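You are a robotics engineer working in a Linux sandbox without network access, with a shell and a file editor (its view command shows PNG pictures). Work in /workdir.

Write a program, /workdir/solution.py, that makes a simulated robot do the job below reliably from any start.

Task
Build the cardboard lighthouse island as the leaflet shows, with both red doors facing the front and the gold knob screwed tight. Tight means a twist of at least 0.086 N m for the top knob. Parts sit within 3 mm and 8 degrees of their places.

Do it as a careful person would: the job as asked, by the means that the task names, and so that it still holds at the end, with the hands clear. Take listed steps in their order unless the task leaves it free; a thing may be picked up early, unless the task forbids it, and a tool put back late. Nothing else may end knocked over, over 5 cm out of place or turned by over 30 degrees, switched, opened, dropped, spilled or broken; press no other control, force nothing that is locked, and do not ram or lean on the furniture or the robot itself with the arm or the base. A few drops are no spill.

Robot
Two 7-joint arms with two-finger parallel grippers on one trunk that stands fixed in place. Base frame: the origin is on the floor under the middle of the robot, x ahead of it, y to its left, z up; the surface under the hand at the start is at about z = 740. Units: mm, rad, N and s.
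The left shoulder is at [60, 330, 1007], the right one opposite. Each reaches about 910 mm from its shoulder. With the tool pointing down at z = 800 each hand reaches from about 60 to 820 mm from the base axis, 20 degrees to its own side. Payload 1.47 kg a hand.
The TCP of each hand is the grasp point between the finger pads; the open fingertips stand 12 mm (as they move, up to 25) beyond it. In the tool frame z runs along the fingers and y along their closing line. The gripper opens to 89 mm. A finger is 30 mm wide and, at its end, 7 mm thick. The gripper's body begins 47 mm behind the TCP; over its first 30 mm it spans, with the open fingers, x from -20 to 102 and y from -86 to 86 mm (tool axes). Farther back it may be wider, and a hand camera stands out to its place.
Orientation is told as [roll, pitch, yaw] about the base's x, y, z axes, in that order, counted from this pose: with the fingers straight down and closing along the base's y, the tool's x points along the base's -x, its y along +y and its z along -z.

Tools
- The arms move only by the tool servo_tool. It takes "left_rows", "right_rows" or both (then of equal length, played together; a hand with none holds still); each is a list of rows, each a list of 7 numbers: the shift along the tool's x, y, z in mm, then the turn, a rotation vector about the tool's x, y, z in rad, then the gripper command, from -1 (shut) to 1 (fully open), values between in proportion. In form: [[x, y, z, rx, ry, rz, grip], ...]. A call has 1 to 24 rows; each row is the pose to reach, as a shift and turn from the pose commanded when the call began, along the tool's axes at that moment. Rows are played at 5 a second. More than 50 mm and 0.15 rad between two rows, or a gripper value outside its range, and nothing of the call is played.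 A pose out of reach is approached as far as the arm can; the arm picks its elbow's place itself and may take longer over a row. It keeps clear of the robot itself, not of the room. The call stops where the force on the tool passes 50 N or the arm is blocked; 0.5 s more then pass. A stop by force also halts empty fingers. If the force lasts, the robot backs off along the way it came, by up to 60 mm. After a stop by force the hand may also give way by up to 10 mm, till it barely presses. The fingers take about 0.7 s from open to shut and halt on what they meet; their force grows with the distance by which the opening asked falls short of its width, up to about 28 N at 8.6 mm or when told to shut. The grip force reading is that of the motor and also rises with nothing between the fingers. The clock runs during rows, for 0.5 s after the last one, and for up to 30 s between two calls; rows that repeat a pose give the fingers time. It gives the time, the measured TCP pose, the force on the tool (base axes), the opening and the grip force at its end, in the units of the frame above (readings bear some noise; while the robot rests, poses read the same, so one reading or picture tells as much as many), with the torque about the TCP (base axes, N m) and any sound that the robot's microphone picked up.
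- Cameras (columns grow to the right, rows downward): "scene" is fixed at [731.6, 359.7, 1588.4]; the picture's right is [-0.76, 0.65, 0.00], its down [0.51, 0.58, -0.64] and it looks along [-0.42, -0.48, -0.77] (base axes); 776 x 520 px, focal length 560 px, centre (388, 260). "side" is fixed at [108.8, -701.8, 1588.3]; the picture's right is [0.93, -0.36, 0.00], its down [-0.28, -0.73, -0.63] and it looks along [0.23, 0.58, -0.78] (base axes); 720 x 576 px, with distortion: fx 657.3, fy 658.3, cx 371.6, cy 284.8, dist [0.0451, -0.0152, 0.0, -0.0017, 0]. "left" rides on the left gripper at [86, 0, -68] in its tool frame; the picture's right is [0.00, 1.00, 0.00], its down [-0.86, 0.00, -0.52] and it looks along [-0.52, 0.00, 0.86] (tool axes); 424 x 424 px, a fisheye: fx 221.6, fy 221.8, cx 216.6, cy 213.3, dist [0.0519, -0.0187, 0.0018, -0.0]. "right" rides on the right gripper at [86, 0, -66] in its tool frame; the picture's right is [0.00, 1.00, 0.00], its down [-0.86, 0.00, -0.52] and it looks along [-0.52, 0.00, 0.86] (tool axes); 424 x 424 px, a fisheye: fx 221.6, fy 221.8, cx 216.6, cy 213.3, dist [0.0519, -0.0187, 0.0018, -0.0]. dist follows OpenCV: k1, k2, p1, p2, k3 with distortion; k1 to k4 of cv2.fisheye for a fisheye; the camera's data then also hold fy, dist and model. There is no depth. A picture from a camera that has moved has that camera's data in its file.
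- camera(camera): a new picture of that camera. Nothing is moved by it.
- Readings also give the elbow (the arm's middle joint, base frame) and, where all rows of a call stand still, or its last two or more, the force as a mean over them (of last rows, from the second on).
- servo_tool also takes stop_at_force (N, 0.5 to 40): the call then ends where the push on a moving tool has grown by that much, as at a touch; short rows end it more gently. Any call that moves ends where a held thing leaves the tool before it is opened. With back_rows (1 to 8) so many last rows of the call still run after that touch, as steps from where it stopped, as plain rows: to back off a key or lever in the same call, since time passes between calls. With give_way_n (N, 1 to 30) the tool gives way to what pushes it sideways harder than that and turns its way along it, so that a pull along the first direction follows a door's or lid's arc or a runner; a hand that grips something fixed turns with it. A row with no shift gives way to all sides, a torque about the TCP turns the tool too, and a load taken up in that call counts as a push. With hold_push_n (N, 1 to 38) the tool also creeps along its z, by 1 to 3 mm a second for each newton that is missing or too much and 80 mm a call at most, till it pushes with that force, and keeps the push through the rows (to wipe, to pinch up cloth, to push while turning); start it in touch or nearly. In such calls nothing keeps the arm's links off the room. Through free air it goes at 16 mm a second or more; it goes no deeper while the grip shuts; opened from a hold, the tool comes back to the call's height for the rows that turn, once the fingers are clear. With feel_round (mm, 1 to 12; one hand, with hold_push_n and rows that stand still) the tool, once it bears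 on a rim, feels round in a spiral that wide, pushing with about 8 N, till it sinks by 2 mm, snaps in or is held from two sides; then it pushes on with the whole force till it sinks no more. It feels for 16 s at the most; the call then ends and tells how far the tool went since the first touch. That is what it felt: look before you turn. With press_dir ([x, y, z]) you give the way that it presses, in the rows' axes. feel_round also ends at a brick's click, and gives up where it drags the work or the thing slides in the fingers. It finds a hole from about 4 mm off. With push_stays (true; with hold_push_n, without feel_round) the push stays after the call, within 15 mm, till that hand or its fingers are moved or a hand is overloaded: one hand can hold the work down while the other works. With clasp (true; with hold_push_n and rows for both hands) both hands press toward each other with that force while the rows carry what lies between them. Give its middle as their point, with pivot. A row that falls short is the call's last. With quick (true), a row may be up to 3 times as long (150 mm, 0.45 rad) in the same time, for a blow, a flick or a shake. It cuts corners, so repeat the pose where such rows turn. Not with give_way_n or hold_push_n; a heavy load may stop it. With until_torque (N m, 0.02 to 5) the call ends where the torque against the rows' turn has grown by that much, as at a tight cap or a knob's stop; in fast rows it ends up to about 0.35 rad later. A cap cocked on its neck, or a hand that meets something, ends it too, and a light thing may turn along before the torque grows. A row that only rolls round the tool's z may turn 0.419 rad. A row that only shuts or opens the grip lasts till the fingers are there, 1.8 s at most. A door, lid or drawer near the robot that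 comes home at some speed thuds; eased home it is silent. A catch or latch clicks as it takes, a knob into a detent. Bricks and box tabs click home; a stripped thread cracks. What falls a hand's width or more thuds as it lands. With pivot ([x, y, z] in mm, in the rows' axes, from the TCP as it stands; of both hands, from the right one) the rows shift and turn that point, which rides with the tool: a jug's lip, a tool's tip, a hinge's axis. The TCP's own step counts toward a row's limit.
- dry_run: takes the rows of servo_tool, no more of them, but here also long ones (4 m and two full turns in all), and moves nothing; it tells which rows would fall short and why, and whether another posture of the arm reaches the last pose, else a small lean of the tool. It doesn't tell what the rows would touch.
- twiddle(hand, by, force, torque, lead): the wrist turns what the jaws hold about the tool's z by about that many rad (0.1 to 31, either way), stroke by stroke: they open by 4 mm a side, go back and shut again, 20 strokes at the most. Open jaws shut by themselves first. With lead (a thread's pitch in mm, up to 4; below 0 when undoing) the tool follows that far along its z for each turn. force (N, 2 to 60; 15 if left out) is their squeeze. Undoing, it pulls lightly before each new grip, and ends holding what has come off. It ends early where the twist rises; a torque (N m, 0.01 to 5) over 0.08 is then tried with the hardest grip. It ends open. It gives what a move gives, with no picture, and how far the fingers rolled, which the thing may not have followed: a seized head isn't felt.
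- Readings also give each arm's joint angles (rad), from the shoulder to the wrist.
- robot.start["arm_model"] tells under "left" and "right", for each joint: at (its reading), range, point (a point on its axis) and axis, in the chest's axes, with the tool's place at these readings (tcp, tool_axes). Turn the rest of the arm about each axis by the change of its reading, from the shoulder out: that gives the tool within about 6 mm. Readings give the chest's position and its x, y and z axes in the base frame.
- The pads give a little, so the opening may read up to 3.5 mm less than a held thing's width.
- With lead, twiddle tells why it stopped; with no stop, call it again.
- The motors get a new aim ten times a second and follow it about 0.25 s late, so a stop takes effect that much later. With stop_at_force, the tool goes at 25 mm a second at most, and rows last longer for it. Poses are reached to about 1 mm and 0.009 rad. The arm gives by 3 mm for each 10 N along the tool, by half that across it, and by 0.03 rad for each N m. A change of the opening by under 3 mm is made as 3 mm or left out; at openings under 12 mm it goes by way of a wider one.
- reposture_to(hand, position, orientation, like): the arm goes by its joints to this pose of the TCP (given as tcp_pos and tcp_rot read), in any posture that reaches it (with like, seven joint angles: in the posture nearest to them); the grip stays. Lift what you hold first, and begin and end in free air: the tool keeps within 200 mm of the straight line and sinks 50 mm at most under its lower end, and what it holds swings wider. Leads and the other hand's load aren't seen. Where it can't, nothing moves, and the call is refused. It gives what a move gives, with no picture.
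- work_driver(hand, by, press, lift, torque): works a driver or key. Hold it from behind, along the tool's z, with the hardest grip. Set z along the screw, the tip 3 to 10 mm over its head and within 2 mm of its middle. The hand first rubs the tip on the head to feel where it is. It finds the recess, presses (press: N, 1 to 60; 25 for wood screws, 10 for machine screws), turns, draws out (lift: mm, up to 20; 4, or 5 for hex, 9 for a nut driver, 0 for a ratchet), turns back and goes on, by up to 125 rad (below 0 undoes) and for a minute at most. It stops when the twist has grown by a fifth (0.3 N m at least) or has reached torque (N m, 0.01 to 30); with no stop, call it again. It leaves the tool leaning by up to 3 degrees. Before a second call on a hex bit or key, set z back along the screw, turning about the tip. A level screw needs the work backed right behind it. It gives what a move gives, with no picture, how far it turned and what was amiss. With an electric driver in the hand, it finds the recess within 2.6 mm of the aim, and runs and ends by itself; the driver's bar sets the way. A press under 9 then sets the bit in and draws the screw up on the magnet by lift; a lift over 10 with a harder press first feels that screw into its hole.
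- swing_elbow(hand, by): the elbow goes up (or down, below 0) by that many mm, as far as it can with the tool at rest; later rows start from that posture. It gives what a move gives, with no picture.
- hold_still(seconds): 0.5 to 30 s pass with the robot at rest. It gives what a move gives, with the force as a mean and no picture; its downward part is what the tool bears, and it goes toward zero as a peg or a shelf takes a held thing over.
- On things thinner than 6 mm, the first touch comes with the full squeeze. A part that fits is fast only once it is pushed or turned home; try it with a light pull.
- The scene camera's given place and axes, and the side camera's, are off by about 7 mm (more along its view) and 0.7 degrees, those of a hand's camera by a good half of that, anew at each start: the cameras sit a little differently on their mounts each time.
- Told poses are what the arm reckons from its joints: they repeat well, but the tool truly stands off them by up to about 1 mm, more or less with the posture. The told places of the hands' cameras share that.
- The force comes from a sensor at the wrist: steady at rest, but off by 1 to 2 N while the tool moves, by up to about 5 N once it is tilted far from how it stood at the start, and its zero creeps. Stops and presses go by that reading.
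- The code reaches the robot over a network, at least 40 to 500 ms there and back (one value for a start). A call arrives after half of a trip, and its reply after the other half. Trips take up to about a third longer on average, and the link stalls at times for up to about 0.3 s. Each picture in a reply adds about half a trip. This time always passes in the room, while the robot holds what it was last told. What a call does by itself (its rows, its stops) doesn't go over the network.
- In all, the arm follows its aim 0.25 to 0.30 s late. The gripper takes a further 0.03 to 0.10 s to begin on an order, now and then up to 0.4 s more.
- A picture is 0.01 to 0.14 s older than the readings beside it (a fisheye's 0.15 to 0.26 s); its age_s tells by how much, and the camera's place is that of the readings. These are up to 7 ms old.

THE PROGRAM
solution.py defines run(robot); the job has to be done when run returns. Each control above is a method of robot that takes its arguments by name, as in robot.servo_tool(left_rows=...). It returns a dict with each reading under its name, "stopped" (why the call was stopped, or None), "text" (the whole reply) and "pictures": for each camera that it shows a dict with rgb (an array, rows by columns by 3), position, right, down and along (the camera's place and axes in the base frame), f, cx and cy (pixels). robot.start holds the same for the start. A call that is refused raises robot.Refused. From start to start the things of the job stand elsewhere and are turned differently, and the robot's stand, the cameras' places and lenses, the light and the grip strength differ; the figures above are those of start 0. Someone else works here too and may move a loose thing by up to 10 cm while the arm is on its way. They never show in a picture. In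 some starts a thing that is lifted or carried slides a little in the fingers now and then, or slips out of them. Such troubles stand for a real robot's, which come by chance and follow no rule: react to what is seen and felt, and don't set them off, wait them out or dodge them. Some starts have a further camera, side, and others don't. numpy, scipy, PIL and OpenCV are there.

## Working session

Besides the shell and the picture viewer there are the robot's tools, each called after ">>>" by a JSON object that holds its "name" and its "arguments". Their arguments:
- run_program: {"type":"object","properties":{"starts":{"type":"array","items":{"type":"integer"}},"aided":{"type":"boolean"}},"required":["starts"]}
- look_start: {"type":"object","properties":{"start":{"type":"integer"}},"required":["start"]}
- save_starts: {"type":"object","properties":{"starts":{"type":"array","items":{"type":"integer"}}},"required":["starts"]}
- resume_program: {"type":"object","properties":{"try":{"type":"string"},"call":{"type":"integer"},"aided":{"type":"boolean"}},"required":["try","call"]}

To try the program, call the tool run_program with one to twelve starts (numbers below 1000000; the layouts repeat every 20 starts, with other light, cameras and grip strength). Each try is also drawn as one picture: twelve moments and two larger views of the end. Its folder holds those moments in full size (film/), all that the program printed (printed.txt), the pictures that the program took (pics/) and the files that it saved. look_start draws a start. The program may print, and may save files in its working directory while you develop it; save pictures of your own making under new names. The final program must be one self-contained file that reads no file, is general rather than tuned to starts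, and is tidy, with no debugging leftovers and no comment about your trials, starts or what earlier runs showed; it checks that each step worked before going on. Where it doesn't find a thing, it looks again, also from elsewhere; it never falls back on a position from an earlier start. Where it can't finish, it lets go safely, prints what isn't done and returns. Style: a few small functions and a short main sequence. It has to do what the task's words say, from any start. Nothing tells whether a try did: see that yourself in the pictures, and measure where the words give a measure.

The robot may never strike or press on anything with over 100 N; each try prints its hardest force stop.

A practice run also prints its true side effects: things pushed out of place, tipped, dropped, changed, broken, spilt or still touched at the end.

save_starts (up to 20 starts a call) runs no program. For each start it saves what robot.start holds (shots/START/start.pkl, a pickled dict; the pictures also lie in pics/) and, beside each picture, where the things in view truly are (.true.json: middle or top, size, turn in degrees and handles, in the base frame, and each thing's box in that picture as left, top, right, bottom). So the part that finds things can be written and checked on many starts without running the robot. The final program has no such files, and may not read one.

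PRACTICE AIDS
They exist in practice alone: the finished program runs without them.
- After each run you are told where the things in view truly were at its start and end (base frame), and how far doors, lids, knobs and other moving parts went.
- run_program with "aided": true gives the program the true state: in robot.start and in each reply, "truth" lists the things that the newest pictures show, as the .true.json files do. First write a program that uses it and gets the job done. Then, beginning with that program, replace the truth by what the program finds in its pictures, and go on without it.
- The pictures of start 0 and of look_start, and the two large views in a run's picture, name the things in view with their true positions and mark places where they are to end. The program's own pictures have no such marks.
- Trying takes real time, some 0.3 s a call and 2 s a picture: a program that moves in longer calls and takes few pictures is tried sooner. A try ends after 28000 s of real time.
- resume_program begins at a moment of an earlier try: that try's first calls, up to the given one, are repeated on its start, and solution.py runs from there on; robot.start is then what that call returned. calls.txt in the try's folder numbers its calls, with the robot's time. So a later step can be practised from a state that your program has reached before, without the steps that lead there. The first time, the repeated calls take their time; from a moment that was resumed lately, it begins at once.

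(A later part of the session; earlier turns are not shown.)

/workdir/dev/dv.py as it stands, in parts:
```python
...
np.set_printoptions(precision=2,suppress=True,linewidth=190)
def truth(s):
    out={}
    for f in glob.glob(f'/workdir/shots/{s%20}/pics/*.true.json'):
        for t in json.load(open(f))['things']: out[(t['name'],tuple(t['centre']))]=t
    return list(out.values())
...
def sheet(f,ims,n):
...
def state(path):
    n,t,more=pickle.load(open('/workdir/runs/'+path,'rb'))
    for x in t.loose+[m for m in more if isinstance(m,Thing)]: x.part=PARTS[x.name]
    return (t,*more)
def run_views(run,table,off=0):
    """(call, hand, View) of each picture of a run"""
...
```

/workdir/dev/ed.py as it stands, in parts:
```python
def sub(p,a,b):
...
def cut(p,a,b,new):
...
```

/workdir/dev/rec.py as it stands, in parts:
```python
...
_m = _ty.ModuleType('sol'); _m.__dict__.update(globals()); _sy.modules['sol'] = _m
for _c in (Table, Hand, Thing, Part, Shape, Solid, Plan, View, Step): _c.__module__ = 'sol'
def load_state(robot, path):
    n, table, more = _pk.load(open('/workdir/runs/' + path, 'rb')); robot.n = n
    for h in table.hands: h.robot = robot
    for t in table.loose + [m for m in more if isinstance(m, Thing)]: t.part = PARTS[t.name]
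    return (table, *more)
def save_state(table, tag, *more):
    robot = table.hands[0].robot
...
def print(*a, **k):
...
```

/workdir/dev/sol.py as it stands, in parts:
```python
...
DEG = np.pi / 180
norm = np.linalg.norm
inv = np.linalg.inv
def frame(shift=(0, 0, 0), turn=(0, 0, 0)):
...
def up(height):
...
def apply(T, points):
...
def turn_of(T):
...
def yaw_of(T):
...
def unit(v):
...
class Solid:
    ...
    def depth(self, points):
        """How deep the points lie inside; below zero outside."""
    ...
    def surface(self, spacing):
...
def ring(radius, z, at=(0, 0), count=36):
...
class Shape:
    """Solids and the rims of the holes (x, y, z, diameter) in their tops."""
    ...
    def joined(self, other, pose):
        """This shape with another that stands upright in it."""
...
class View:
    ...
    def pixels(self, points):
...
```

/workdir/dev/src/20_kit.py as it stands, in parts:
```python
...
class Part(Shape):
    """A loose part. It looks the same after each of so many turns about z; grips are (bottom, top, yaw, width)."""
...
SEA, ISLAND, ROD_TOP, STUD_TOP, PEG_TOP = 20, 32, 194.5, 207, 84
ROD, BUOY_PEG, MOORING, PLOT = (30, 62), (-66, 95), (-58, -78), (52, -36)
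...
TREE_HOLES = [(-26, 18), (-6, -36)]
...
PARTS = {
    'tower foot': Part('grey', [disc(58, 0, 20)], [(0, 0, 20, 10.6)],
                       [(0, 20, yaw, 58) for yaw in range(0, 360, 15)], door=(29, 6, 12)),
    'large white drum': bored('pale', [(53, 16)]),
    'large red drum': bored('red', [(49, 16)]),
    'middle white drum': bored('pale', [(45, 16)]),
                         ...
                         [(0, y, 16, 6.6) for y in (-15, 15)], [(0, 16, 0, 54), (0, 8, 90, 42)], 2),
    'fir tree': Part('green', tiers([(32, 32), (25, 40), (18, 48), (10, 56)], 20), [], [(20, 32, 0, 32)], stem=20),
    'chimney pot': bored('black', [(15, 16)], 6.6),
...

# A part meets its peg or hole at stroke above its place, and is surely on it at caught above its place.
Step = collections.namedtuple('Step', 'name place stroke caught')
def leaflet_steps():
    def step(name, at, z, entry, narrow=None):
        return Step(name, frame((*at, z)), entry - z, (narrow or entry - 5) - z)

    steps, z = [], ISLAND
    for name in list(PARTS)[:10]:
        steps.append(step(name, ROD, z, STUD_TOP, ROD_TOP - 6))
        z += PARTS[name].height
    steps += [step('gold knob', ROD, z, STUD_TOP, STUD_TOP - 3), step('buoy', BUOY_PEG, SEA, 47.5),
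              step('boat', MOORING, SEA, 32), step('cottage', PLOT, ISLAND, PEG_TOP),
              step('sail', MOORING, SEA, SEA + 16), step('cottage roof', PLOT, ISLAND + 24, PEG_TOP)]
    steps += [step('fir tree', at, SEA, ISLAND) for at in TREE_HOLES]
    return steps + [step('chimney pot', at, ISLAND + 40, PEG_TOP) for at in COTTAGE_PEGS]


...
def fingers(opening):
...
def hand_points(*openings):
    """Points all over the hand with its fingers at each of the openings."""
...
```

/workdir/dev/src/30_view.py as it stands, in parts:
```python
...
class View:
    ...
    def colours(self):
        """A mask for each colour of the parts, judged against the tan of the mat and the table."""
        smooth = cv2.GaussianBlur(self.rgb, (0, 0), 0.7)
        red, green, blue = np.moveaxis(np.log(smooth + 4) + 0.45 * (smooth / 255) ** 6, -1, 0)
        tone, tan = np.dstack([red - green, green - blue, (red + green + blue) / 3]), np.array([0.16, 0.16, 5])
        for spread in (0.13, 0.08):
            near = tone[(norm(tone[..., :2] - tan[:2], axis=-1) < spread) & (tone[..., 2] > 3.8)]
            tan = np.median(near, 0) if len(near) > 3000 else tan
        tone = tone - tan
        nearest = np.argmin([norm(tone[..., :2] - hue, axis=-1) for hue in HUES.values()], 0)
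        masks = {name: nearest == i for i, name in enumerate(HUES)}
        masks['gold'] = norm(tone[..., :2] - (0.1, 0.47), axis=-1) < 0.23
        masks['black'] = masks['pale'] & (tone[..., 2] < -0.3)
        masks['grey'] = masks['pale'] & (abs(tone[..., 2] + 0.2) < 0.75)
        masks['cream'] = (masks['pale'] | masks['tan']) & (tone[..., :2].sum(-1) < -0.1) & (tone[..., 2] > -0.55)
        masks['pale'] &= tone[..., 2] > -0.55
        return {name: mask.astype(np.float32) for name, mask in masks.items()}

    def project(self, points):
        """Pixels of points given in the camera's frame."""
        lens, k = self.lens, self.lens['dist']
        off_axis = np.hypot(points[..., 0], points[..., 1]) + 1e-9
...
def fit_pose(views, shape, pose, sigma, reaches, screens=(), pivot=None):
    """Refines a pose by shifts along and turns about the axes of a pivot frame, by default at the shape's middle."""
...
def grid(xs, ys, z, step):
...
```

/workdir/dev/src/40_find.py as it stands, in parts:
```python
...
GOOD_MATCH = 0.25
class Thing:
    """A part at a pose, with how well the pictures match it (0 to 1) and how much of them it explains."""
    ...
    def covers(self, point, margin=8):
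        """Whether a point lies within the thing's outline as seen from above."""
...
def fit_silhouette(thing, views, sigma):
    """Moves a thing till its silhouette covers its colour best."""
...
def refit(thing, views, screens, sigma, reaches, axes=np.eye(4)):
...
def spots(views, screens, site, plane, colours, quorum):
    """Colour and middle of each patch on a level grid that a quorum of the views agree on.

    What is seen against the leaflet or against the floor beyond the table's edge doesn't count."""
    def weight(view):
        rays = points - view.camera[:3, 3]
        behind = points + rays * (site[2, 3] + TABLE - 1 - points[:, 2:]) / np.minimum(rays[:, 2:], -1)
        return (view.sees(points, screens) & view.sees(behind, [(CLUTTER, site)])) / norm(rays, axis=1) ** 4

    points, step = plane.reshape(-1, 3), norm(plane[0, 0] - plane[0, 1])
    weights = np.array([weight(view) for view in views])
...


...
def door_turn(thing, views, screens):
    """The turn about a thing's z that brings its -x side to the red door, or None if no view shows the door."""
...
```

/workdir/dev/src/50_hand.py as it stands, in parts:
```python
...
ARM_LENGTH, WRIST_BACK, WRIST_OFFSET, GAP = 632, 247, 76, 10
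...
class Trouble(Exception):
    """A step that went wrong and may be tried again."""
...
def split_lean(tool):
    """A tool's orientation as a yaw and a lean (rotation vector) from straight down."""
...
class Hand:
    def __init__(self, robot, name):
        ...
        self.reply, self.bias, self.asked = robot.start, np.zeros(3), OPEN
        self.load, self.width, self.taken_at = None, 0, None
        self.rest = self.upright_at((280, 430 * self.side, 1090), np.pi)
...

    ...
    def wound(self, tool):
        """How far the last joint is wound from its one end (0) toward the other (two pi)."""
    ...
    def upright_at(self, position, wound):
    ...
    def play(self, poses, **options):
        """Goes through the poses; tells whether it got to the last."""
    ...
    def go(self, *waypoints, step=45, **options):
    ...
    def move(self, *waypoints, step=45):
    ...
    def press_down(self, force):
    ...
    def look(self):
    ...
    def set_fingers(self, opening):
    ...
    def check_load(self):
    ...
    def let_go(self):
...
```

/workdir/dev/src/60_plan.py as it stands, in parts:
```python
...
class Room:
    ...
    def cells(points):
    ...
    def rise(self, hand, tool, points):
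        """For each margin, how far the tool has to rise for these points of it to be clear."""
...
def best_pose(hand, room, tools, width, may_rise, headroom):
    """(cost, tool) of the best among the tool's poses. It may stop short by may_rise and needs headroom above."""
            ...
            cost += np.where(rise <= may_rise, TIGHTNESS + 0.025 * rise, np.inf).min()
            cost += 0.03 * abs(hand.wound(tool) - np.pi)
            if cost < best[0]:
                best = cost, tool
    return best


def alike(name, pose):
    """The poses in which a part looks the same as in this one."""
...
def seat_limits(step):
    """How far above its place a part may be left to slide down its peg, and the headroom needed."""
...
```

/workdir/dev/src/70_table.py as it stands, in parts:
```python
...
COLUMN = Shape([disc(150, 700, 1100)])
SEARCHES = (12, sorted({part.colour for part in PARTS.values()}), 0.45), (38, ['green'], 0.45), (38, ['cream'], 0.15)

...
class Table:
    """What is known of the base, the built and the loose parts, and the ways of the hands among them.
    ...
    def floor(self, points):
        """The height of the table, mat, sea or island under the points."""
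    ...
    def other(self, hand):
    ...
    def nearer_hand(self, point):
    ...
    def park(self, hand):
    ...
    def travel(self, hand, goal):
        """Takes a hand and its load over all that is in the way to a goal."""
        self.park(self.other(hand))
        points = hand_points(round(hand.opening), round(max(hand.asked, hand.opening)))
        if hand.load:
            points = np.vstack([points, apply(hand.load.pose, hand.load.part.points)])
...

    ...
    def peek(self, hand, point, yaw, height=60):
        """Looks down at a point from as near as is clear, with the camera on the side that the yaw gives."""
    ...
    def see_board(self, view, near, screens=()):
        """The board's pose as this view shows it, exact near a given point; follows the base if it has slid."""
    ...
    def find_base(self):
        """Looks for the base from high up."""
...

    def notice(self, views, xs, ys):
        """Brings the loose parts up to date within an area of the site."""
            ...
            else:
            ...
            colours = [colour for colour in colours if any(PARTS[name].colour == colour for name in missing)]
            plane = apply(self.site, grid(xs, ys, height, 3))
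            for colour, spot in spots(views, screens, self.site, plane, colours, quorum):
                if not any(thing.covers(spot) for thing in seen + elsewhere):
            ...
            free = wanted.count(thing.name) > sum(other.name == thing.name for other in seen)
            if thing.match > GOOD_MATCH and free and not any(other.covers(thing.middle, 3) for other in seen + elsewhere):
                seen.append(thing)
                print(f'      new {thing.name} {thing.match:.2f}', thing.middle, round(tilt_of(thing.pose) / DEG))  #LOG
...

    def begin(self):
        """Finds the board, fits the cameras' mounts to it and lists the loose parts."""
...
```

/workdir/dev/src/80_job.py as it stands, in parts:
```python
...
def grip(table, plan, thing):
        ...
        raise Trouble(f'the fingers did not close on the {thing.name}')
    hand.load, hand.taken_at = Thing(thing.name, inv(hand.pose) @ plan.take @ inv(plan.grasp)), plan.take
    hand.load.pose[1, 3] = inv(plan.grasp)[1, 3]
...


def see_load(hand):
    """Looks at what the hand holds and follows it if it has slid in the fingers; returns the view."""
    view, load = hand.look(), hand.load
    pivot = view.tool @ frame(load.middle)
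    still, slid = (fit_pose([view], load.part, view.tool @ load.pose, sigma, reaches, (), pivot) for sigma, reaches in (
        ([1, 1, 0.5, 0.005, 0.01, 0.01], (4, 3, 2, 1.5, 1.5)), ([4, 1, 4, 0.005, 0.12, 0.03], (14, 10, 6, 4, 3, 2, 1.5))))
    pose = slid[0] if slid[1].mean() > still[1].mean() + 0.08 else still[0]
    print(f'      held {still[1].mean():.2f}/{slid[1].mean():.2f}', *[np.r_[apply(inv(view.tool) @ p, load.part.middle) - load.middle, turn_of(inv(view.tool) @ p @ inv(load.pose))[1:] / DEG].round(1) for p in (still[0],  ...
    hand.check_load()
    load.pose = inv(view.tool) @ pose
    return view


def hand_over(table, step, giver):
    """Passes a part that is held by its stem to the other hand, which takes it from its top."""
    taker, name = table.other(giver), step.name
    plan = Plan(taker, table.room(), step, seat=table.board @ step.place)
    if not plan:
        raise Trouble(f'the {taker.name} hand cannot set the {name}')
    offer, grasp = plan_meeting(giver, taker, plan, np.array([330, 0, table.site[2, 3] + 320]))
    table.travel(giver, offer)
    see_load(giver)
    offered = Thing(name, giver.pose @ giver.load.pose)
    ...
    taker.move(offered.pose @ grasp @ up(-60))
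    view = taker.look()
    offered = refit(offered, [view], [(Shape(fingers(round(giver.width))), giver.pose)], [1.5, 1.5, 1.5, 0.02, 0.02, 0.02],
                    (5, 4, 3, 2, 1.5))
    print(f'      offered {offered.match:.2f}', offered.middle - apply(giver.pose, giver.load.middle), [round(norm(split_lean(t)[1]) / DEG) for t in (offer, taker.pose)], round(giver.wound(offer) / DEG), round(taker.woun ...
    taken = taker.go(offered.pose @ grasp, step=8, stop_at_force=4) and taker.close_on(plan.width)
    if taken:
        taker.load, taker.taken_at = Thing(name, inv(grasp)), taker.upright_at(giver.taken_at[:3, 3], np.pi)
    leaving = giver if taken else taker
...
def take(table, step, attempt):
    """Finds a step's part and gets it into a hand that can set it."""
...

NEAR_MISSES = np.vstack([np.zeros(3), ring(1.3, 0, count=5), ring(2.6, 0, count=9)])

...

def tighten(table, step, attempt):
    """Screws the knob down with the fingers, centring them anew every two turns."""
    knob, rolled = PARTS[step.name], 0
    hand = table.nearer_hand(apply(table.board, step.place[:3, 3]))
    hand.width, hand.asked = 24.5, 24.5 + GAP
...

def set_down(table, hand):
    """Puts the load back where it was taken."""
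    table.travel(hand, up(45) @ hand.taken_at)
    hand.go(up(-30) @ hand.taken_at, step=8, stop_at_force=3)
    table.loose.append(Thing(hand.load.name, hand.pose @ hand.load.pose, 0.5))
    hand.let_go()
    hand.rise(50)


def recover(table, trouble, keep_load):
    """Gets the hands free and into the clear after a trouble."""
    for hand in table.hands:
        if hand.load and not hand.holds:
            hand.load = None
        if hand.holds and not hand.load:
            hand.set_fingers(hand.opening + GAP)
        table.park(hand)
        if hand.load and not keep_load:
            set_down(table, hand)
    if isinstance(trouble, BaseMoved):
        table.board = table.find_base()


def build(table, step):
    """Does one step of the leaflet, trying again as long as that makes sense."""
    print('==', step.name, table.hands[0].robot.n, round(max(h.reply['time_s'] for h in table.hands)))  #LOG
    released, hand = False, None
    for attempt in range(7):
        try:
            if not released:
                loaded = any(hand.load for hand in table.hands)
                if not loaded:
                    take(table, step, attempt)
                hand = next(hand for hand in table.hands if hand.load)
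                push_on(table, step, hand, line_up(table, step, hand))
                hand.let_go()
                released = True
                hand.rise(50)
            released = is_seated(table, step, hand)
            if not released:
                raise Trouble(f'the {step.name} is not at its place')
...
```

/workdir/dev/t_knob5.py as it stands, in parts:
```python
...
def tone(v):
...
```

View /workdir/v/a.png

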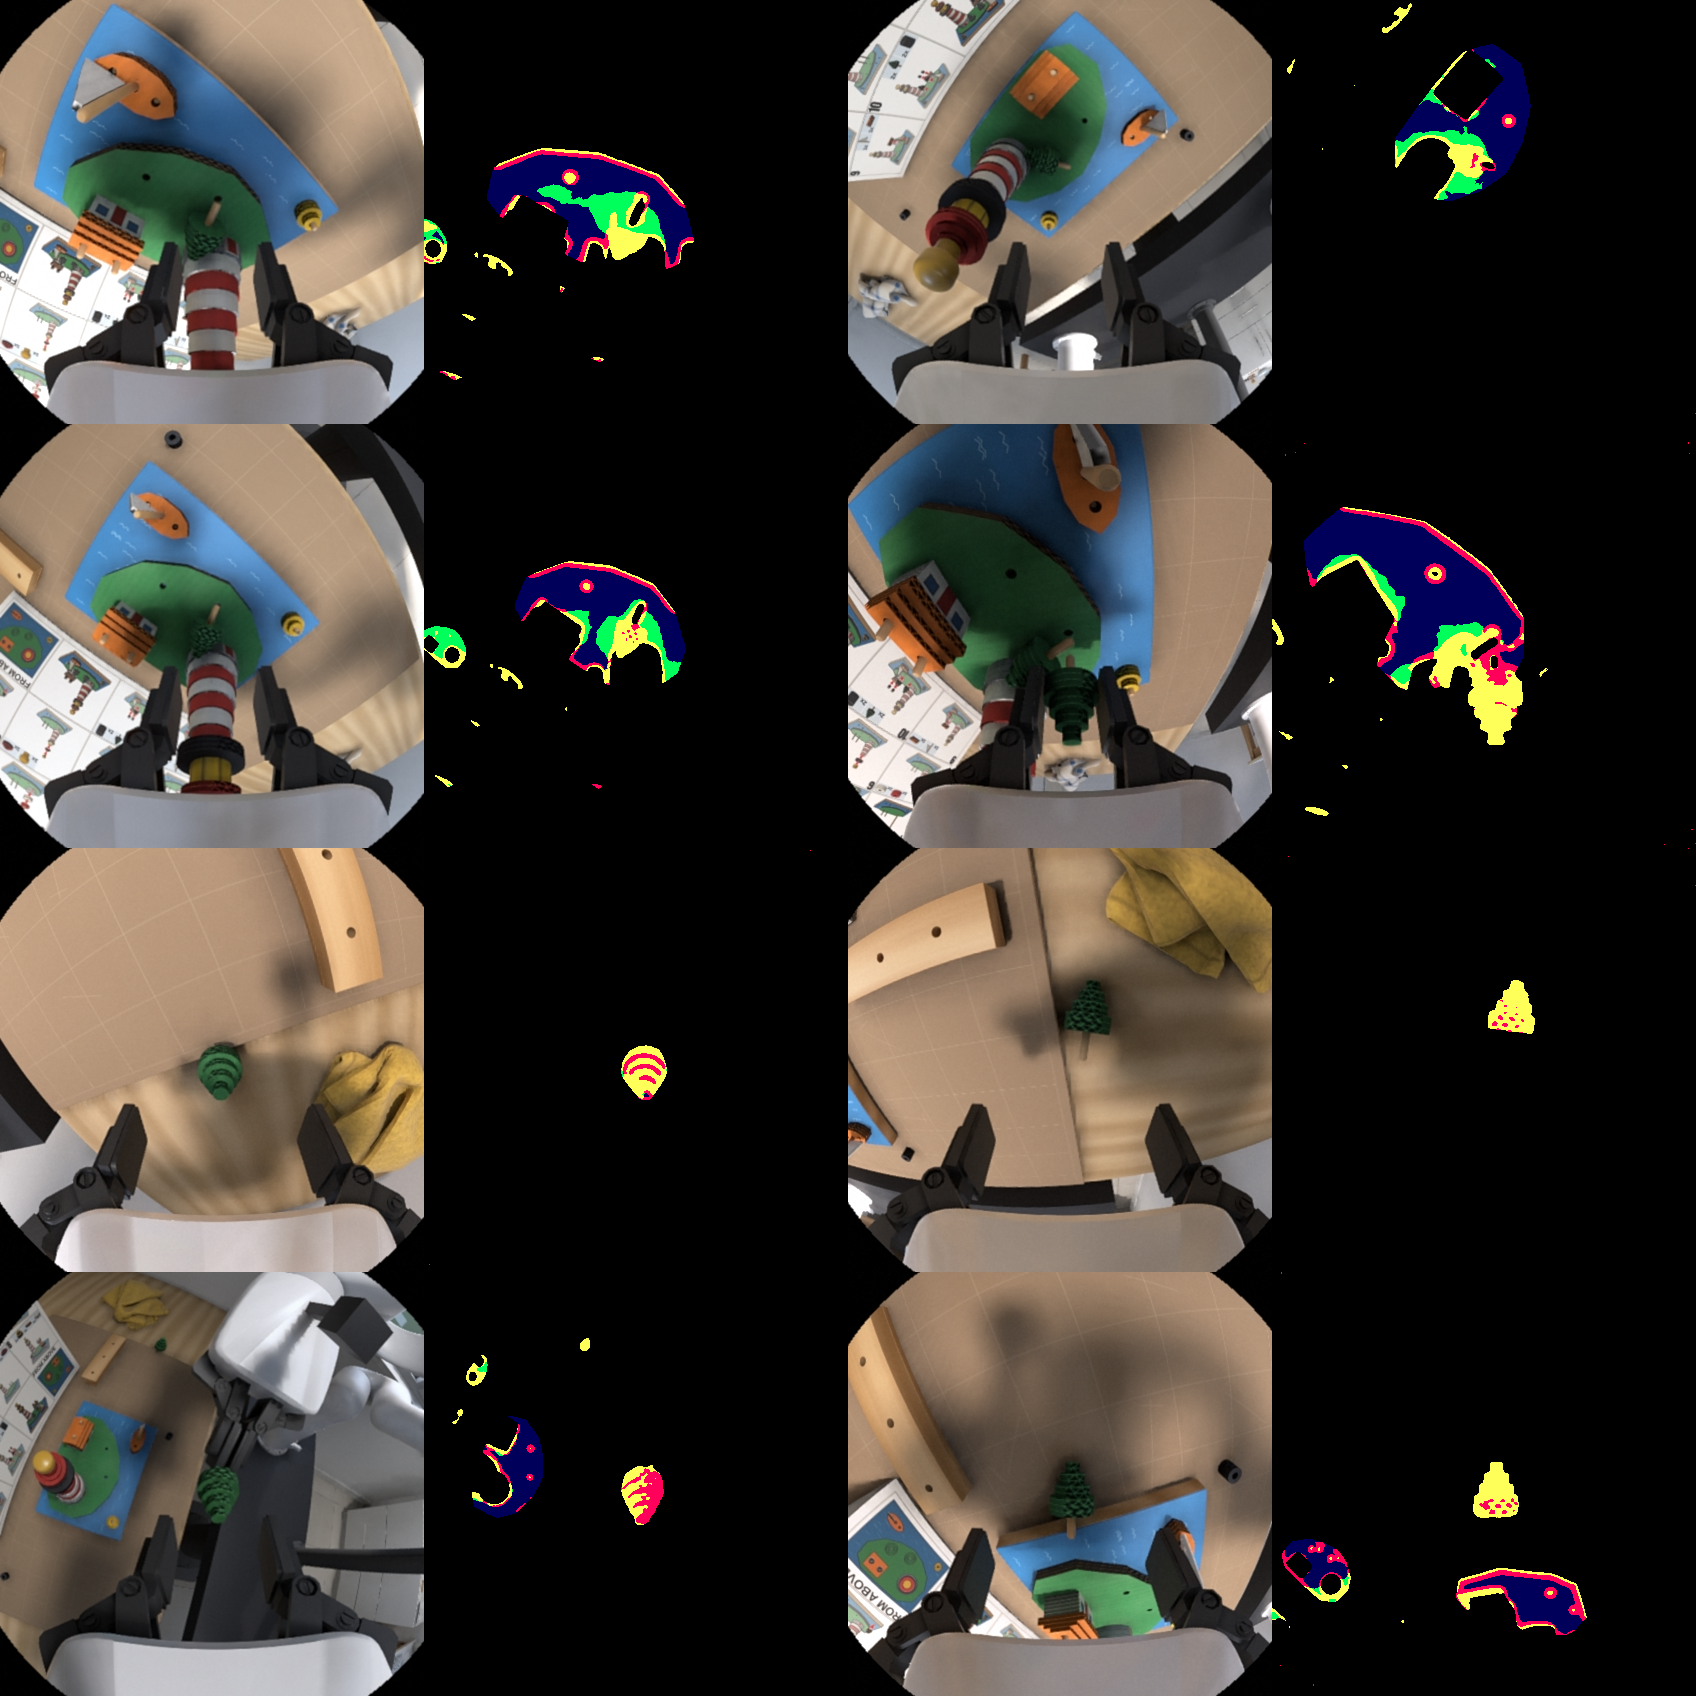

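```bash
cd /workdir/dev; cat > e1.py <<'E'
from ed import *
sub('30_view.py',"""        masks['pale'] &= tone[..., 2] > -0.55
""","""        masks['pale'] &= tone[..., 2] > -0.55
        bright = np.log(self.rgb[..., 1] + 4)
        grain = cv2.GaussianBlur(abs(bright - cv2.GaussianBlur(bright, (0, 0), 1.5)), (0, 0), 2.5)
        lawn = ndimage.binary_opening(masks['green'] & (grain < 0.03), iterations=6)
        masks['fir'] = masks['green'] & ~ndimage.binary_dilation(lawn, iterations=4)
""")
sub('20_kit.py',"'fir tree': Part('green',","'fir tree': Part('fir',")
cut('20_kit.py',"# A part meets","    steps, z = [], ISLAND",'''# Heights above its place: at stroke a part meets its peg or hole, at caught it is surely on it, at rests it stops.
Step = collections.namedtuple('Step', 'name place stroke caught rests')


def leaflet_steps():
    def step(name, at, z, entry, deep=5, rests=0):
        return Step(name, frame((*at, z)), entry - z, entry - z - deep, rests)

''')
cut('20_kit.py',"        steps.append(step(name, ROD, z, STUD_TOP, ROD_TOP - 6))","    return steps + [","""        steps.append(step(name, ROD, z, STUD_TOP, 18.5))
        z += PARTS[name].height
    steps += [step('gold knob', ROD, z, STUD_TOP, 3, 5.7), step('buoy', BUOY_PEG, SEA, 47.5),
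              step('boat', MOORING, SEA, 32), step('cottage', PLOT, ISLAND, PEG_TOP),
              step('sail', MOORING, SEA, SEA + 16, 8), step('cottage roof', PLOT, ISLAND + 24, PEG_TOP)]
    steps += [step('fir tree', at, SEA, ISLAND, 7) for at in TREE_HOLES]
""")
sub('40_find.py',"points, step = plane.reshape(-1, 3), norm(plane[0, 0] - plane[0, 1])","points, step = plane.reshape(-1, 3), norm((plane[0, 0] - plane[0, 1])[:2])")
sub('40_find.py',"each patch on a level grid","each patch on a grid of points")
sub('70_table.py',"(38, ['green'], 0.45)","(38, ['fir'], 0.45)")
sub('70_table.py',"""            plane = apply(self.site, grid(xs, ys, height, 3))
""","""            plane = apply(self.site, grid(xs, ys, 0, 3))
            plane[..., 2] = self.floor(plane) + height
""")
sub('70_table.py',"""            if thing.match > GOOD_MATCH and free and not any(other.covers(thing.middle, 3) for other in seen + elsewhere):
""","""            if thing.match > GOOD_MATCH and free and not self.is_taken(thing.middle, seen + elsewhere):
""")
sub('70_table.py',"""    def notice(self""","""    def is_taken(self, point, things):
        \"\"\"Whether a point belongs to one of the things or to what is built.\"\"\"
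        on_board = apply(inv(self.board), [point])
        return (any(thing.covers(point, 3) for thing in things)
                or any(solid.depth(on_board)[0] > 0 for solid in self.model.solids))

    def notice(self""")
sub('70_table.py',"""        self.park(self.other(hand))
        points""","""        self.park(self.other(hand))
        hand.goal = goal
        points""")
sub('50_hand.py',"self.load, self.width, self.taken_at = None, 0, None","self.load, self.width, self.goal, self.shunned = None, 0, None, []")
sub('60_plan.py',"""            cost += 0.03 * abs(hand.wound(tool) - np.pi)
""","""            cost += 0.03 * abs(hand.wound(tool) - np.pi)
            cost += sum(norm((tool - bad)[:2, 3]) < 30 and norm(turn_of(inv(bad) @ tool)) < 0.4 for bad in hand.shunned)
""")
sub('80_job.py',"hand.load, hand.taken_at = Thing(thing.name, inv(hand.pose) @ plan.take @ inv(plan.grasp)), plan.take","hand.load = Thing(thing.name, inv(hand.pose) @ plan.take @ inv(plan.grasp))")
cut('80_job.py',"def see_load","def hand_over",'''def see_load(hand):
    """Looks at what the hand holds and follows it if it has slid in the fingers; returns the view."""
    def fitted(slide, sigma, reaches):
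        pivot = view.tool @ frame(load.middle) @ slide
        pose, support = fit_pose([view], load.part, pivot @ frame(-load.middle) @ load.pose, sigma, reaches, (), pivot)
        moved = inv(view.tool) @ pose @ inv(load.pose)
        doubt = 0.004 * norm(apply(moved, load.middle) - load.middle) + 0.3 * norm(turn_of(moved))
        return support.mean() - doubt, moved

    view, load = hand.look(), hand.load
    hand.check_load()
    fits = [fitted(np.eye(4), [1, 1, 0.5, 0.005, 0.01, 0.01], (4, 3, 2, 1.5, 1.5))]
    for x, z, pitch in itertools.product((-5, 0, 5), (0, 6), (-0.2, 0, 0.2)) if fits[0][0] < 0.65 else ():
        merit, moved = fitted(frame((x, 0, z), (0, pitch, 0)), [2, 1, 2, 0.005, 0.06, 0.02], (6, 4, 3, 2, 1.5))
        fits.append((merit - 0.03, moved))
    merit, moved = max(fits, key=lambda found: found[0])
    print(f'      held {fits[0][0]:.2f}/{merit:.2f}', np.r_[apply(moved, load.middle) - load.middle, turn_of(moved) / DEG].round(1), hand.opening)  #LOG
    load.pose = moved @ load.pose
    return view


''')
cut('80_job.py',"    view = taker.look()\n","    print(f'      offered","""    views, sigma = [taker.look()], np.array([4, 4, 4, 0.02, 0.02, 0.02])
    offered = refit(fit_silhouette(offered, views, sigma), views, [(Shape(fingers(6)), giver.pose)], sigma / 4, (3, 2, 1.5))
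""")
sub('80_job.py',"taker.load, taker.taken_at = Thing(name, inv(grasp)), taker.upright_at(giver.taken_at[:3, 3], np.pi)","taker.load = Thing(name, inv(grasp))")
cut('80_job.py',"NEAR_MISSES =","def tighten",'''NEAR_MISSES = np.vstack([np.zeros((2, 3)), ring(1.1, 0, count=5), ring(2.3, 0, count=8)])


def aim(table, step, hand, place, resting=False):
    """Looks at the load and the base; returns the tool's pose with the load at a place on the board.

    A load that is resting beside its hole lies where the line of sight to its foot meets that surface."""
    view, load = see_load(hand), hand.load
    pose = view.tool @ load.pose
    seat = table.see_board(view, apply(table.board @ place, (0, 0, step.stroke)), [(load.part, pose)]) @ place
    if resting:
        sight = (pose - view.camera)[:3, 3]
        load.pose = inv(view.tool) @ frame(sight / sight[2] * (seat[2, 3] + step.stroke - pose[2, 3])) @ pose
    return seat @ inv(load.pose)


def line_up(table, step, hand):
    """Carries the load over its place; returns that place on the board and the tool's pose for it."""
    may_rise, headroom = seat_limits(step)
    for _ in range(3):
        tools = alike(step.name, table.board @ step.place) @ inv(hand.load.pose)
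        tool = best_pose(hand, table.room(), tools, hand.width, may_rise + 3, headroom)[1]
        if tool is None:
            raise Trouble(f'the {step.name} cannot be set as it is held')
        place = inv(table.board) @ tool @ hand.load.pose
        table.travel(hand, up(step.stroke + 20) @ tool)
        seated = aim(table, step, hand, place)
        if norm((seated - tool)[:3, 3]) < 5 and norm(turn_of(seated @ inv(tool))) < 4 * DEG:
            return place, seated
    raise Trouble(f'the {step.name} keeps sliding in the fingers')


def lower(step, hand, seated, lowest):
    """Lowers the load, slowly where it meets its peg or hole; tells whether it is on."""
    force, height = 4 if hand.load.part.stem else 7, step.stroke + 3
    hand.move(up(height) @ seated, step=8)
    for _ in range(2):
        heights = [*np.arange(height, max(step.caught, lowest), -1.2), *np.arange(min(height, step.caught), lowest, -6)]
        if not hand.play([up(z) @ seated for z in [*heights, lowest, lowest]], stop_at_force=force - 1):
            hand.press_down(force)
        hand.check_load()
        height = (hand.pose - seated)[2, 3]
        print(f'      push left {height:.1f} lowest {lowest:.1f} of {step.stroke}', (hand.pose - seated)[:2, 3], hand.reply[hand.name + '_ft_force'])  #LOG
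        if not lowest + 3 < height < step.stroke - 3:
            break
    return height < step.caught


def push_on(table, step, hand):
    """Sets the load as far down as the hand has room, trying round about if it catches, and lets go."""
    place, seated = line_up(table, step, hand)
    points = hand_points(round(hand.width), round(hand.width + GAP))
    lowest = max(table.room().rise(hand, seated, points)[0], step.rests - 1)
    for miss in NEAR_MISSES:
        if lower(step, hand, frame(miss) @ seated, lowest):
            hand.let_go()
            return hand.rise(50)
        seated = aim(table, step, hand, place, resting=bool(hand.load.part.stem))
        hand.move(up(3) @ hand.pose)
    raise Trouble(f"the {step.name} doesn't go on")


def is_seated(table, step, hand, yaws):
    """Whether the part sits at its place, as seen from where the hand is (None) or with one of the yaws."""
    part = PARTS[step.name]
    for yaw in yaws:
        seat = table.board @ step.place
        view = hand.look() if yaw is None else table.peek(hand, apply(seat, (0, 0, part.height)), yaw)
        seat = table.see_board(view, seat[:3, 3], [(part, seat)]) @ step.place @ up(step.rests / 2)
        seen = refit(Thing(step.name, seat), [view], table.screens, [0.7, 0.7, 3, 0.02, 0.02, 0.05], (6, 4, 3, 2, 1.5))
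        miss = inv(seat) @ seen.pose
        door = door_turn(seen, [view], table.screens) if part.door else 0
        print(f'      seated {seen.match:.2f}', miss[:3, 3], turn_of(miss) / DEG, door and door / DEG)  #LOG
        if seen.match > GOOD_MATCH and norm(miss[:3, 3]) < 4.5 + step.rests / 2 and door is not None:
            if abs(yaw_of(miss) + door) < 6 * DEG or not part.door:
                return True
            table.loose.append(seen)
            return False
    return False


''')
sub('80_job.py',"def tighten(table, step, attempt):","def tighten(table, step):")
sub('80_job.py',"knob, rolled = PARTS[step.name], 0\n    hand = table.nearer_hand(apply(table.board, step.place[:3, 3]))","hand, rolled = table.nearer_hand(apply(table.board, step.place[:3, 3])), 0")
cut('80_job.py',"def set_down",None,'''def set_down(table, hand):
    """Stands the load on the nearest free spot of the mat."""
    room, load = table.room(), hand.load
    places = apply(table.site, grid((-150, 60), (-300, 301), 0, 25).reshape(-1, 3))
    crowding = [room.heights[tuple(room.cells(place + grid((-30, 31), (-30, 31), 0, 10).reshape(-1, 3)))][:, -1].mean()
                + 0.003 * norm(place - hand.rest[:3, 3]) for place in places]
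    place = places[np.argmin(crowding)]
    tools = np.array([frame(place, (0, 0, yaw * DEG)) @ inv(load.pose) for yaw in range(0, 360, 15)])
    tool = best_pose(hand, room, tools, hand.width, 3, 60)[1]
    tool = hand.upright_at(place + (0, 0, 40), np.pi) if tool is None else tool
    table.travel(hand, up(40) @ tool)
    hand.go(up(-20) @ tool, step=2, stop_at_force=3)
    table.loose.append(Thing(load.name, hand.pose @ load.pose, 0.5))
    hand.let_go()
    hand.rise(50)


def clear_hands(table, keep_load):
    """Gets the hands free and out of the way."""
    for hand in table.hands:
        if hand.load and not hand.holds:
            hand.load = None
        if hand.holds and not hand.load:
            hand.set_fingers(hand.opening + GAP)
        table.park(hand)
    for hand in table.hands:
        if hand.load and not keep_load:
            set_down(table, hand)
            table.park(hand)


def recover(table, trouble, attempt):
    for hand in table.hands:
        hand.shunned += [hand.goal] if hand.goal is not None else []
        hand.goal = None
    clear_hands(table, keep_load=attempt % 2 == 1)
    if isinstance(trouble, BaseMoved):
        table.board = table.find_base()


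def set_part(table, step, attempt):
    """Gets a step's part to its place, going on from however the last attempt ended."""
    if not any(hand.load for hand in table.hands):
        hand = table.nearer_hand(apply(table.board, step.place[:3, 3]))
        if attempt and is_seated(table, step, hand, [attempt - 1]):
            return
        take(table, step, attempt)
    hand = next(hand for hand in table.hands if hand.load)
    push_on(table, step, hand)
    yaw = split_lean(hand.pose)[0]
    if not is_seated(table, step, hand, [None, 0, yaw + np.pi / 2, yaw - np.pi / 2]):
        raise Trouble(f'the {step.name} is not at its place')


def build(table, step):
    """Does one step of the leaflet, trying again as long as that makes sense."""
    print('==', step.name, table.hands[0].robot.n, round(max(h.reply['time_s'] for h in table.hands)))  #LOG
    last = None
    for hand in table.hands:
        hand.goal, hand.shunned = None, []
    for attempt in range(9):
        try:
            if attempt:
                recover(table, last, attempt)
            set_part(table, step, attempt)
            if step.name == 'gold knob':
                tighten(table, step)
            table.model = table.model.joined(PARTS[step.name], step.place)
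            return
        except Trouble as trouble:
            print(f'Trouble with the {step.name}: {trouble}.')
            last = trouble
    raise last


def run(robot):
    table = Table(robot)
    try:
        table.begin()
    except Trouble as trouble:
        return print(f'Nothing is built: {trouble}.')
    finish(table)


def finish(table):
    try:
        while table.steps:
            save_state(table, len(table.steps))  #LOG
            build(table, table.steps[0])
            table.steps.pop(0)
        print('The lighthouse island is built.')
    except Trouble:
        print('Stopping. Not done:', ', '.join(step.name for step in table.steps))
    try:
        clear_hands(table, keep_load=False)
    except Trouble as trouble:
        print(f'The hands are not clear: {trouble}.')
''')
E
python3 e1.py; cat > x.py <<'E'
def run(robot):
    table,=load_state(robot,'021_start3/state_4.pkl'); finish(table)
E
python3 - <<'E'
s=open('/workdir/dev/rec.py').read()
s=s.replace("    return (table, *more)\n","    table.steps = leaflet_steps()[-len(table.steps):]\n    return (table, *more)\n")
s=s.replace("for _c in (Table, Hand, Thing, Part, Shape, Solid, Plan, View, Step)","Step.__new__.__defaults__ = (0,)\nfor _c in (Table, Hand, Thing, Part, Shape, Solid, Plan, View, Step)")
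open('/workdir/dev/rec.py','w').write(s)
s=open('/workdir/dev/dv.py').read()
s=s.replace("def truth(s):","Step.__new__.__defaults__=(0,)\ndef truth(s):")
s=s.replace("    return (t,*more)\n","    t.steps=leaflet_steps()[-len(t.steps):]\n    for h in t.hands: h.shunned=[]\n    return (t,*more)\n")
open('/workdir/dev/dv.py','w').write(s)
E
python3 build.py x.py; cat > t6.py <<'E'
from dv import *
t,=state('021_start3/state_4.pkl')
V=run_views('021_start3',t,327); Vd={i:v for i,h,v in V}
t.loose=[]; t0=time.time()
t.notice([Vd[i] for i in (419,421,423)],(-170,170),(-170,170)); print(time.time()-t0)
h=t.hands[0]
def G(shift,z):
    z=unit(np.array(z,float)); return frame(shift,(0,np.arctan2(z[0],z[2]),0))
for i in (391,474):
    h.load=Thing('fir tree',G((6.73,0,42.71),(-.26,0,-.97))); h.look=lambda:Vd[i]; h.check_load=lambda:0; t0=time.time(); see_load(h); print(h.load.pose[:3,3],time.time()-t0)
E
python3 t6.py;  python3 t_plan.py 0 3 11 14 19 2>&1 | cut -c1-170
```

```text
1530 lines
      new chimney pot 0.64 [ 347.91 -177.43  756.81] 0
1.5373451709747314
      held 0.27/0.42 [-5.2  0.7 -0.8  0.3  0.8 -1.2] 35.9
[ 1.89  0.36 41.85] 0.3267519474029541
      held 0.27/0.43 [-4.2  0.7 -0.8  0.7  0.8 -2.7] 35.9
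[ 2.9  -0.01 41.77] 0.32174015045166016
== 0 20 13 missing []
    sail 0.61 [ 110.62 -300.32    6.62] [ 1.76 -0.85 -3.51]
    tower roof 0.4 tower roof [-0.37  0.29  0.52] 0 0
== 3 20 18 missing []
    sail 0.45 [ 108.21 -301.28    6.45] [ 0.5   0.54 -1.05]
        [-5.63  0.   21.87] [0.87 0.   0.5 ] [ 6.73  0.   42.71] [-0.26  0.   -0.97]
    stem right 1.5 6 [-5.63  0.   21.87] [0.87 0.   0.5 ] meet [60, 47] 137 166 0.2
== 11 20 17 missing []
    lantern drum 0.57 lantern drum [ 0.51 -1.14 -2.65] 20 21
    fir tree 0.4 fir tree [0.45 1.19 0.97] 111 114
    fir tree 0.5 fir tree [ 1.71 -1.57 -1.9 ] 115 113
    sail 0.44 [ 109.02 -300.62    4.14] [2.14 2.26 3.67]
    chimney pot 0.49 chimney pot [-0.31  0.36  2.51] 5 0
        [ 3.37  0.   14.37] [0.87 0.   0.5 ] [ 6.73  0.   42.71] [-0.26  0.   -0.97]
    stem right 0.5 6 [ 3.37  0.   14.37] [0.87 0.   0.5 ] meet [60, 46] 137 153 0.2
        [-5.63  0.   21.87] [0.87 0.   0.5 ] [ 2.27  0.   44.21] [ 0.26  0.   -0.97]
    stem left 2.0 17 [-5.63  0.   21.87] [0.87 0.   0.5 ] meet [60, 60] 168 239 0.4
== 14 20 13 missing []
    sail 0.58 [ 109.21 -300.92    6.66] [ 1.42  0.84 -2.37]
== 19 20 12 missing []
    sail 0.51 [ 108.8  -300.69    5.89] [ 1.69  1.12 -1.83]
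```

>>> {"name": "resume_program", "arguments": {"try": "021_start3", "call": 370}}

```text
start 3: the program ran to its end; ended at 1087 s after 87 calls; force stops 0; side effects: none; picture: runs/022_start3/film.png
truly, at the start (base frame, mm): tower foot middle [405.0, 140.0, 759.0], turned -20.0 degrees; large white drum middle [468.0, 255.0, 757.0], turned -95.0 degrees; large red drum middle [283.0, -238.0, 757.0], turned -137.0 degrees; middle white drum middle [476.0, -268.0, 757.0], turned 163.0 degrees; middle red drum middle [320.0, 162.0, 757.0], turned -15.0 degrees; small white drum middle [305.0, 91.0, 757.0], turned 78.0 degrees; small red drum middle [370.0, -414.0, 757.0], turned -139.0 degrees; gallery disc middle [552.0, 278.0, 755.0], turned -76.0 degrees; lantern drum middle [400.0, -333.0, 759.0], turned -86.0 degrees; tower roof middle [490.0, 135.0, 757.0], turned -90.0 degrees; cottage middle [399.0, -224.0, 761.0], turned 114.0 degrees; cottage roof middle [661.0, -400.0, 757.0], turned -22.0 degrees; chimney pot middle [588.0, 220.0, 757.0], turned 116.0 degrees; chimney pot middle [348.0, -179.0, 757.0], turned 165.0 degrees; fir tree middle [481.0, -201.0, 765.0], turned -29.0 degrees; fir tree middle [465.0, -418.0, 768.0], turned 17.0 degrees
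truly, at the end (base frame, mm): tower foot middle [497.0, 9.0, 791.0], turned -89.0 degrees; large white drum middle [496.0, 8.0, 809.0], turned -107.0 degrees; large red drum middle [497.0, 8.0, 825.0], turned -100.0 degrees; middle white drum middle [497.0, 9.0, 841.0], turned -150.0 degrees; middle red drum middle [497.0, 9.0, 857.0], turned -29.0 degrees; small white drum middle [496.0, 8.0, 873.0], turned 70.0 degrees; small red drum middle [496.0, 8.0, 889.0], turned -32.0 degrees; gallery disc middle [496.0, 8.0, 903.0], turned -103.0 degrees; lantern drum middle [496.0, 9.0, 919.0], turned -30.0 degrees; tower roof middle [496.0, 9.0, 937.0], turned -94.0 degrees; cottage middle [520.0, -90.0, 793.0], turned -89.0 degrees; cottage roof middle [520.0, -90.0, 813.0], turned -89.0 degrees; chimney pot middle [523.0, -106.0, 835.0], turned 85.0 degrees; chimney pot middle [520.0, -74.0, 829.0], turned 90.0 degrees; fir tree middle [441.0, -36.0, 797.0], turned 133.0 degrees; fir tree middle [461.0, -90.0, 797.0], turned 46.0 degrees
The lighthouse island is built.
```

```bash
cd /workdir/runs/022_start3; cat log.txt | cut -c1-200; cat states.txt | tr '\n' ';'
```

```text
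== fir tree 370 914
      again fir tree 0.70>0.42 [-2.35  0.31  1.33]
      new fir tree 0.43 [ 479.25 -204.7   765.27] 113
   plan right cost 1.3 match 0.43 lean 9 wound 308 [ 3.  0. 20.] [ 479.2 -204.7  765.3] tilt 113
      grip 6 6.0 27.0 [0.6, -0.7, 0.0]
      held 0.62/0.62 [-0.2  0.7  0.1  0.   0.2 -0.5] 6.0
      offered 0.55 [-1.56  2.67 -0.58] [45, 47] 137 161
      grip 32 31.2 11.6 [0.3, 0.5, 0.2]
      held 0.39/0.39 [-2.1  0.5  1.4 -0.1  0.1  0.2] 30.7
      board 0.60 n 1097 [-0.51  2.28  0.51] [ 1.14  0.87 -1.98]
      push left 11.1 lowest -1.0 of 12 [-0.01 -0.64] [-1.1, 0.2, 3.9]
      held 0.43/0.43 [-0.7 -0.   0.5  0.   0.5  0. ] 30.7
      board 0.60 n 979 [-0.31 -0.26  0.4 ] [-0.49  1.23  0.64]
      push left -0.2 lowest -1.0 of 12 [0.45 0.16] [-0.9, 0.5, 2.6]
      board 0.59 n 1345 [0.12 0.5  0.06] [ 2.53  0.94 -0.94]
      seated 0.27 [ 0.9   0.33 -0.53] [ 0.66 -0.93  0.25] 0
== fir tree 401 979
      again fir tree 0.61>0.37 [-0.33  1.04  0.37]
      new fir tree 0.38 [ 464.68 -419.42  771.86] 1
   plan right cost 0.9 match 0.38 lean 1 wound 181 [ 0.  0. 48.] [ 464.7 -419.4  771.9] tilt 1
      grip 32 31.2 10.4 [0.5, -0.4, -0.1]
      held 0.43/0.43 [-0.8  1.1  0.6  0.   0.8 -0. ] 31.2
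      board 0.69 n 1259 [ 1.71 -3.38  1.36] [2.14 0.6  3.33]
      push left -1.0 lowest -1.0 of 12 [-0.33  0.28] [0.6, -0.2, 0.0]
      board 0.70 n 1428 [0.14 0.26 1.09] [ 2.43  0.44 -0.16]
      seated 0.32 [-0.21  0.54  0.17] [0.35 0.29 0.37] 0
== chimney pot 418 1015
      again chimney pot 0.82>0.74 [-1.24 -0.93 -0.04]
   plan right cost 1.1 match 0.74 lean 0 wound 207 [ 0.  0. 27.] [ 347.2 -180.2  756.8] tilt 0
      grip 15 14.3 16.6 [0.6, -0.3, -0.3]
      held 0.48/0.48 [-0.7  1.2 -0.1 -0.  -0.  -0. ] 14.3
      board 0.65 n 1300 [-1.21  0.22  1.93] [-0.02 -0.94  0.78]
      push left 9.4 lowest -1.0 of 12 [0.05 0.44] [-0.5, -1.4, 6.6]
      held 0.42/0.42 [ 0.1  0.1 -0.2 -0.   0.1 -0. ] 14.3
      board 0.63 n 1170 [0.1  0.35 1.77] [ 0.48 -0.62  0.48]
      push left -1.6 lowest -1.0 of 12 [-0.6  1.3] [-3.3, 1.2, 3.6]
      board 0.64 n 1446 [ 0.34 -0.25  1.73] [ 0.41 -1.49 -0.08]
      seated 0.67 [ 0.08  0.42 -0.86] [0.81 0.35 0.11] 0
== chimney pot 438 1048
      again chimney pot 0.79>0.74 [-0.78  0.72 -0.52]
   plan left cost 1.4 match 0.74 lean 0 wound 179 [-9.  0. 29.] [585.9 221.3 756.1] tilt 0
      grip 15 14.8 14.9 [0.3, -0.1, 0.1]
      held 0.51/0.53 [-3.1  0.4  2.6 -0.   1.   0. ] 14.8
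      board 0.65 n 1299 [ 0.27  2.3  -0.41] [0.34 0.49 0.24]
      push left 6.8 lowest -1.0 of 12 [ 1.74 -1.55] [-0.4, 0.8, 6.6]
      push left 5.6 lowest -1.0 of 12 [ 0.14 -0.25] [-1.5, 1.0, 6.5]
      board 0.66 n 1494 [-0.12  0.04 -0.68] [-1.67 -0.85  0.43]
      seated 0.33 [ 0.74  0.05 -2.91] [-0.25  0.83 -0.3 ] 0
The lighthouse island is built.
4 370;3 401;2 418;1 438;
```

```bash
cd /workdir/dev; cat > t6.py <<'E'
from dv import *
t,=state('022_start3/state_1.pkl')
V=run_views('022_start3',t,370); Vd={i:v for i,h,v in V}
print([(i,h) for i,h,v in V])
ims=[]
for i,h,v in V:
    if i>=400:
        c=v.pixels(apply(v.tool,[(0,0,45)]))[0].astype(int)
        im=cv2.resize(v.rgb.clip(0,255).astype(np.uint8)[c[1]-70:c[1]+70,c[0]-70:c[0]+70,::-1],None,fx=3,fy=3,interpolation=cv2.INTER_CUBIC); cv2.putText(im,f'{i} {h}',(5,20),0,.7,(0,255,255),2); ims.append(im)
sheet('/workdir/v/a.png',ims,4)
E
python3 t6.py; python3 show.py 022_start3 444 456 370 | cut -c1-260 | grep -v 'joints allow'
```

```text
[(372, 'right'), (374, 'right'), (381, 'right'), (383, 'left'), (390, 'left'), (394, 'left'), (401, 'left'), (405, 'right'), (407, 'right'), (413, 'right'), (418, 'right'), (420, 'right'), (426, 'right'), (430, 'right'), (438, 'right'), (441, 'left'), (447, 'left'), (456, 'left')]
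444 servo left (2, [0.0, -0.0, 0.0, 0.0, 0.0, -0.0, -0.76])  
    t 1062.8 [595.0, 218.9, 777.7] [0.004, -0.003, 2.92] F [0.3, -0.1, 0.1] T [0.01, 0.03, -0.01] w 14.8 14.9
445 servo left (5, [-0.07, 0.09, -24.0, -0.0, -0.0, -0.0, -0.76])  
    t 1064.4 [594.7, 219.1, 800.9] [0.004, -0.001, 2.92] F [0.0, 0.0, -0.2] T [-0.01, -0.02, 0.0] w 14.8 15.4
446 servo left (16, [5.95, 337.74, -80.37, 0.0, -0.0, 0.55, -0.76])  
    t 1068.4 [525.3, -111.8, 882.4] [0.005, -0.007, 2.37] F [0.1, -0.1, -0.3] T [0.03, 0.0, 0.0] w 14.8 15.1
447 camera left
448 servo left (3, [2.35, -3.02, 15.19, 0.0, -0.01, -0.0, -0.76])  
    t 1070.2 [529.2, -110.5, 866.9] [0.005, -0.014, 2.37] F [0.0, 0.1, 0.2] T [-0.02, -0.01, 0.0] w 14.8 14.4
449 servo left (11, [0.57, 0.63, 15.72, 0.0, -0.01, -0.0, -0.76]) {'stop_at_force': 6} 
    t 1073.0 [530.2, -112.4, 859.1] [-0.003, -0.025, 2.37] F [0.0, -0.2, 0.3] T [0.02, -0.01, -0.01] w 14.8 15.2
    > stopped in row 11 (left hand): the force on the tool changed by as much as was asked; the commanded pose now lies on the row's line, as far along as the tool got
450 servo left (6, [-0.0, 0.0, 0.0, 0.0, -0.0, 0.0, -0.76]) {'hold_push_n': 7, 'press_dir': [0.02, 0.0, 1.0]} 
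    t 1074.8 [530.7, -112.8, 859.0] [-0.004, -0.021, 2.37] F [-0.4, 0.8, 6.6] T [0.06, 0.13, -0.01] w 14.8 14.9
451 servo left (4, [-2.16, 0.13, 7.87, -0.01, 0.0, -0.0, -0.76]) {'stop_at_force': 6} 
    t 1076.2 [529.6, -112.2, 859.7] [0.005, -0.012, 2.369] F [-0.3, -0.5, 0.4] T [0.06, -0.05, -0.01] w 14.3 15.2
    > stopped in row 3 (left hand): the force on the tool changed by as much as was asked; the commanded pose now lies on the row's line, as far along as the tool got
452 servo left (6, [-0.0, 0.0, 0.0, -0.0, 0.0, -0.0, -0.76]) {'hold_push_n': 7, 'press_dir': [0.01, -0.0, 1.0]} 
    t 1078.0 [529.1, -111.5, 857.8] [0.007, -0.021, 2.37] F [-1.5, 1.0, 6.5] T [0.04, 0.01, 0.0] w 14.3 14.8
453 servo left (2, [-0.0, -0.0, 0.0, 0.0, -0.0, 0.0, -0.44])  
    t 1079.7 [529.0, -111.3, 857.6] [0.005, -0.025, 2.37] F [-0.4, 0.1, -0.1] T [-0.02, -0.07, 0.0] w 25.2 0.1
454 servo left (4, [-1.25, 0.25, -49.98, 0.0, -0.0, 0.0, -0.44])  
    t 1081.4 [528.6, -110.5, 902.8] [0.005, -0.018, 2.37] F [-0.3, -0.3, -0.1] T [0.05, -0.05, -0.01] w 25.2 0.1
455 servo left (2, [0.76, 0.32, -4.81, 0.0, -0.01, -0.0, -0.44])  
    t 1082.5 [528.4, -111.8, 907.2] [0.005, -0.028, 2.37] F [-0.2, -0.3, 0.0] T [0.04, -0.04, -0.01] w 25.2 0.0
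456 camera left
```

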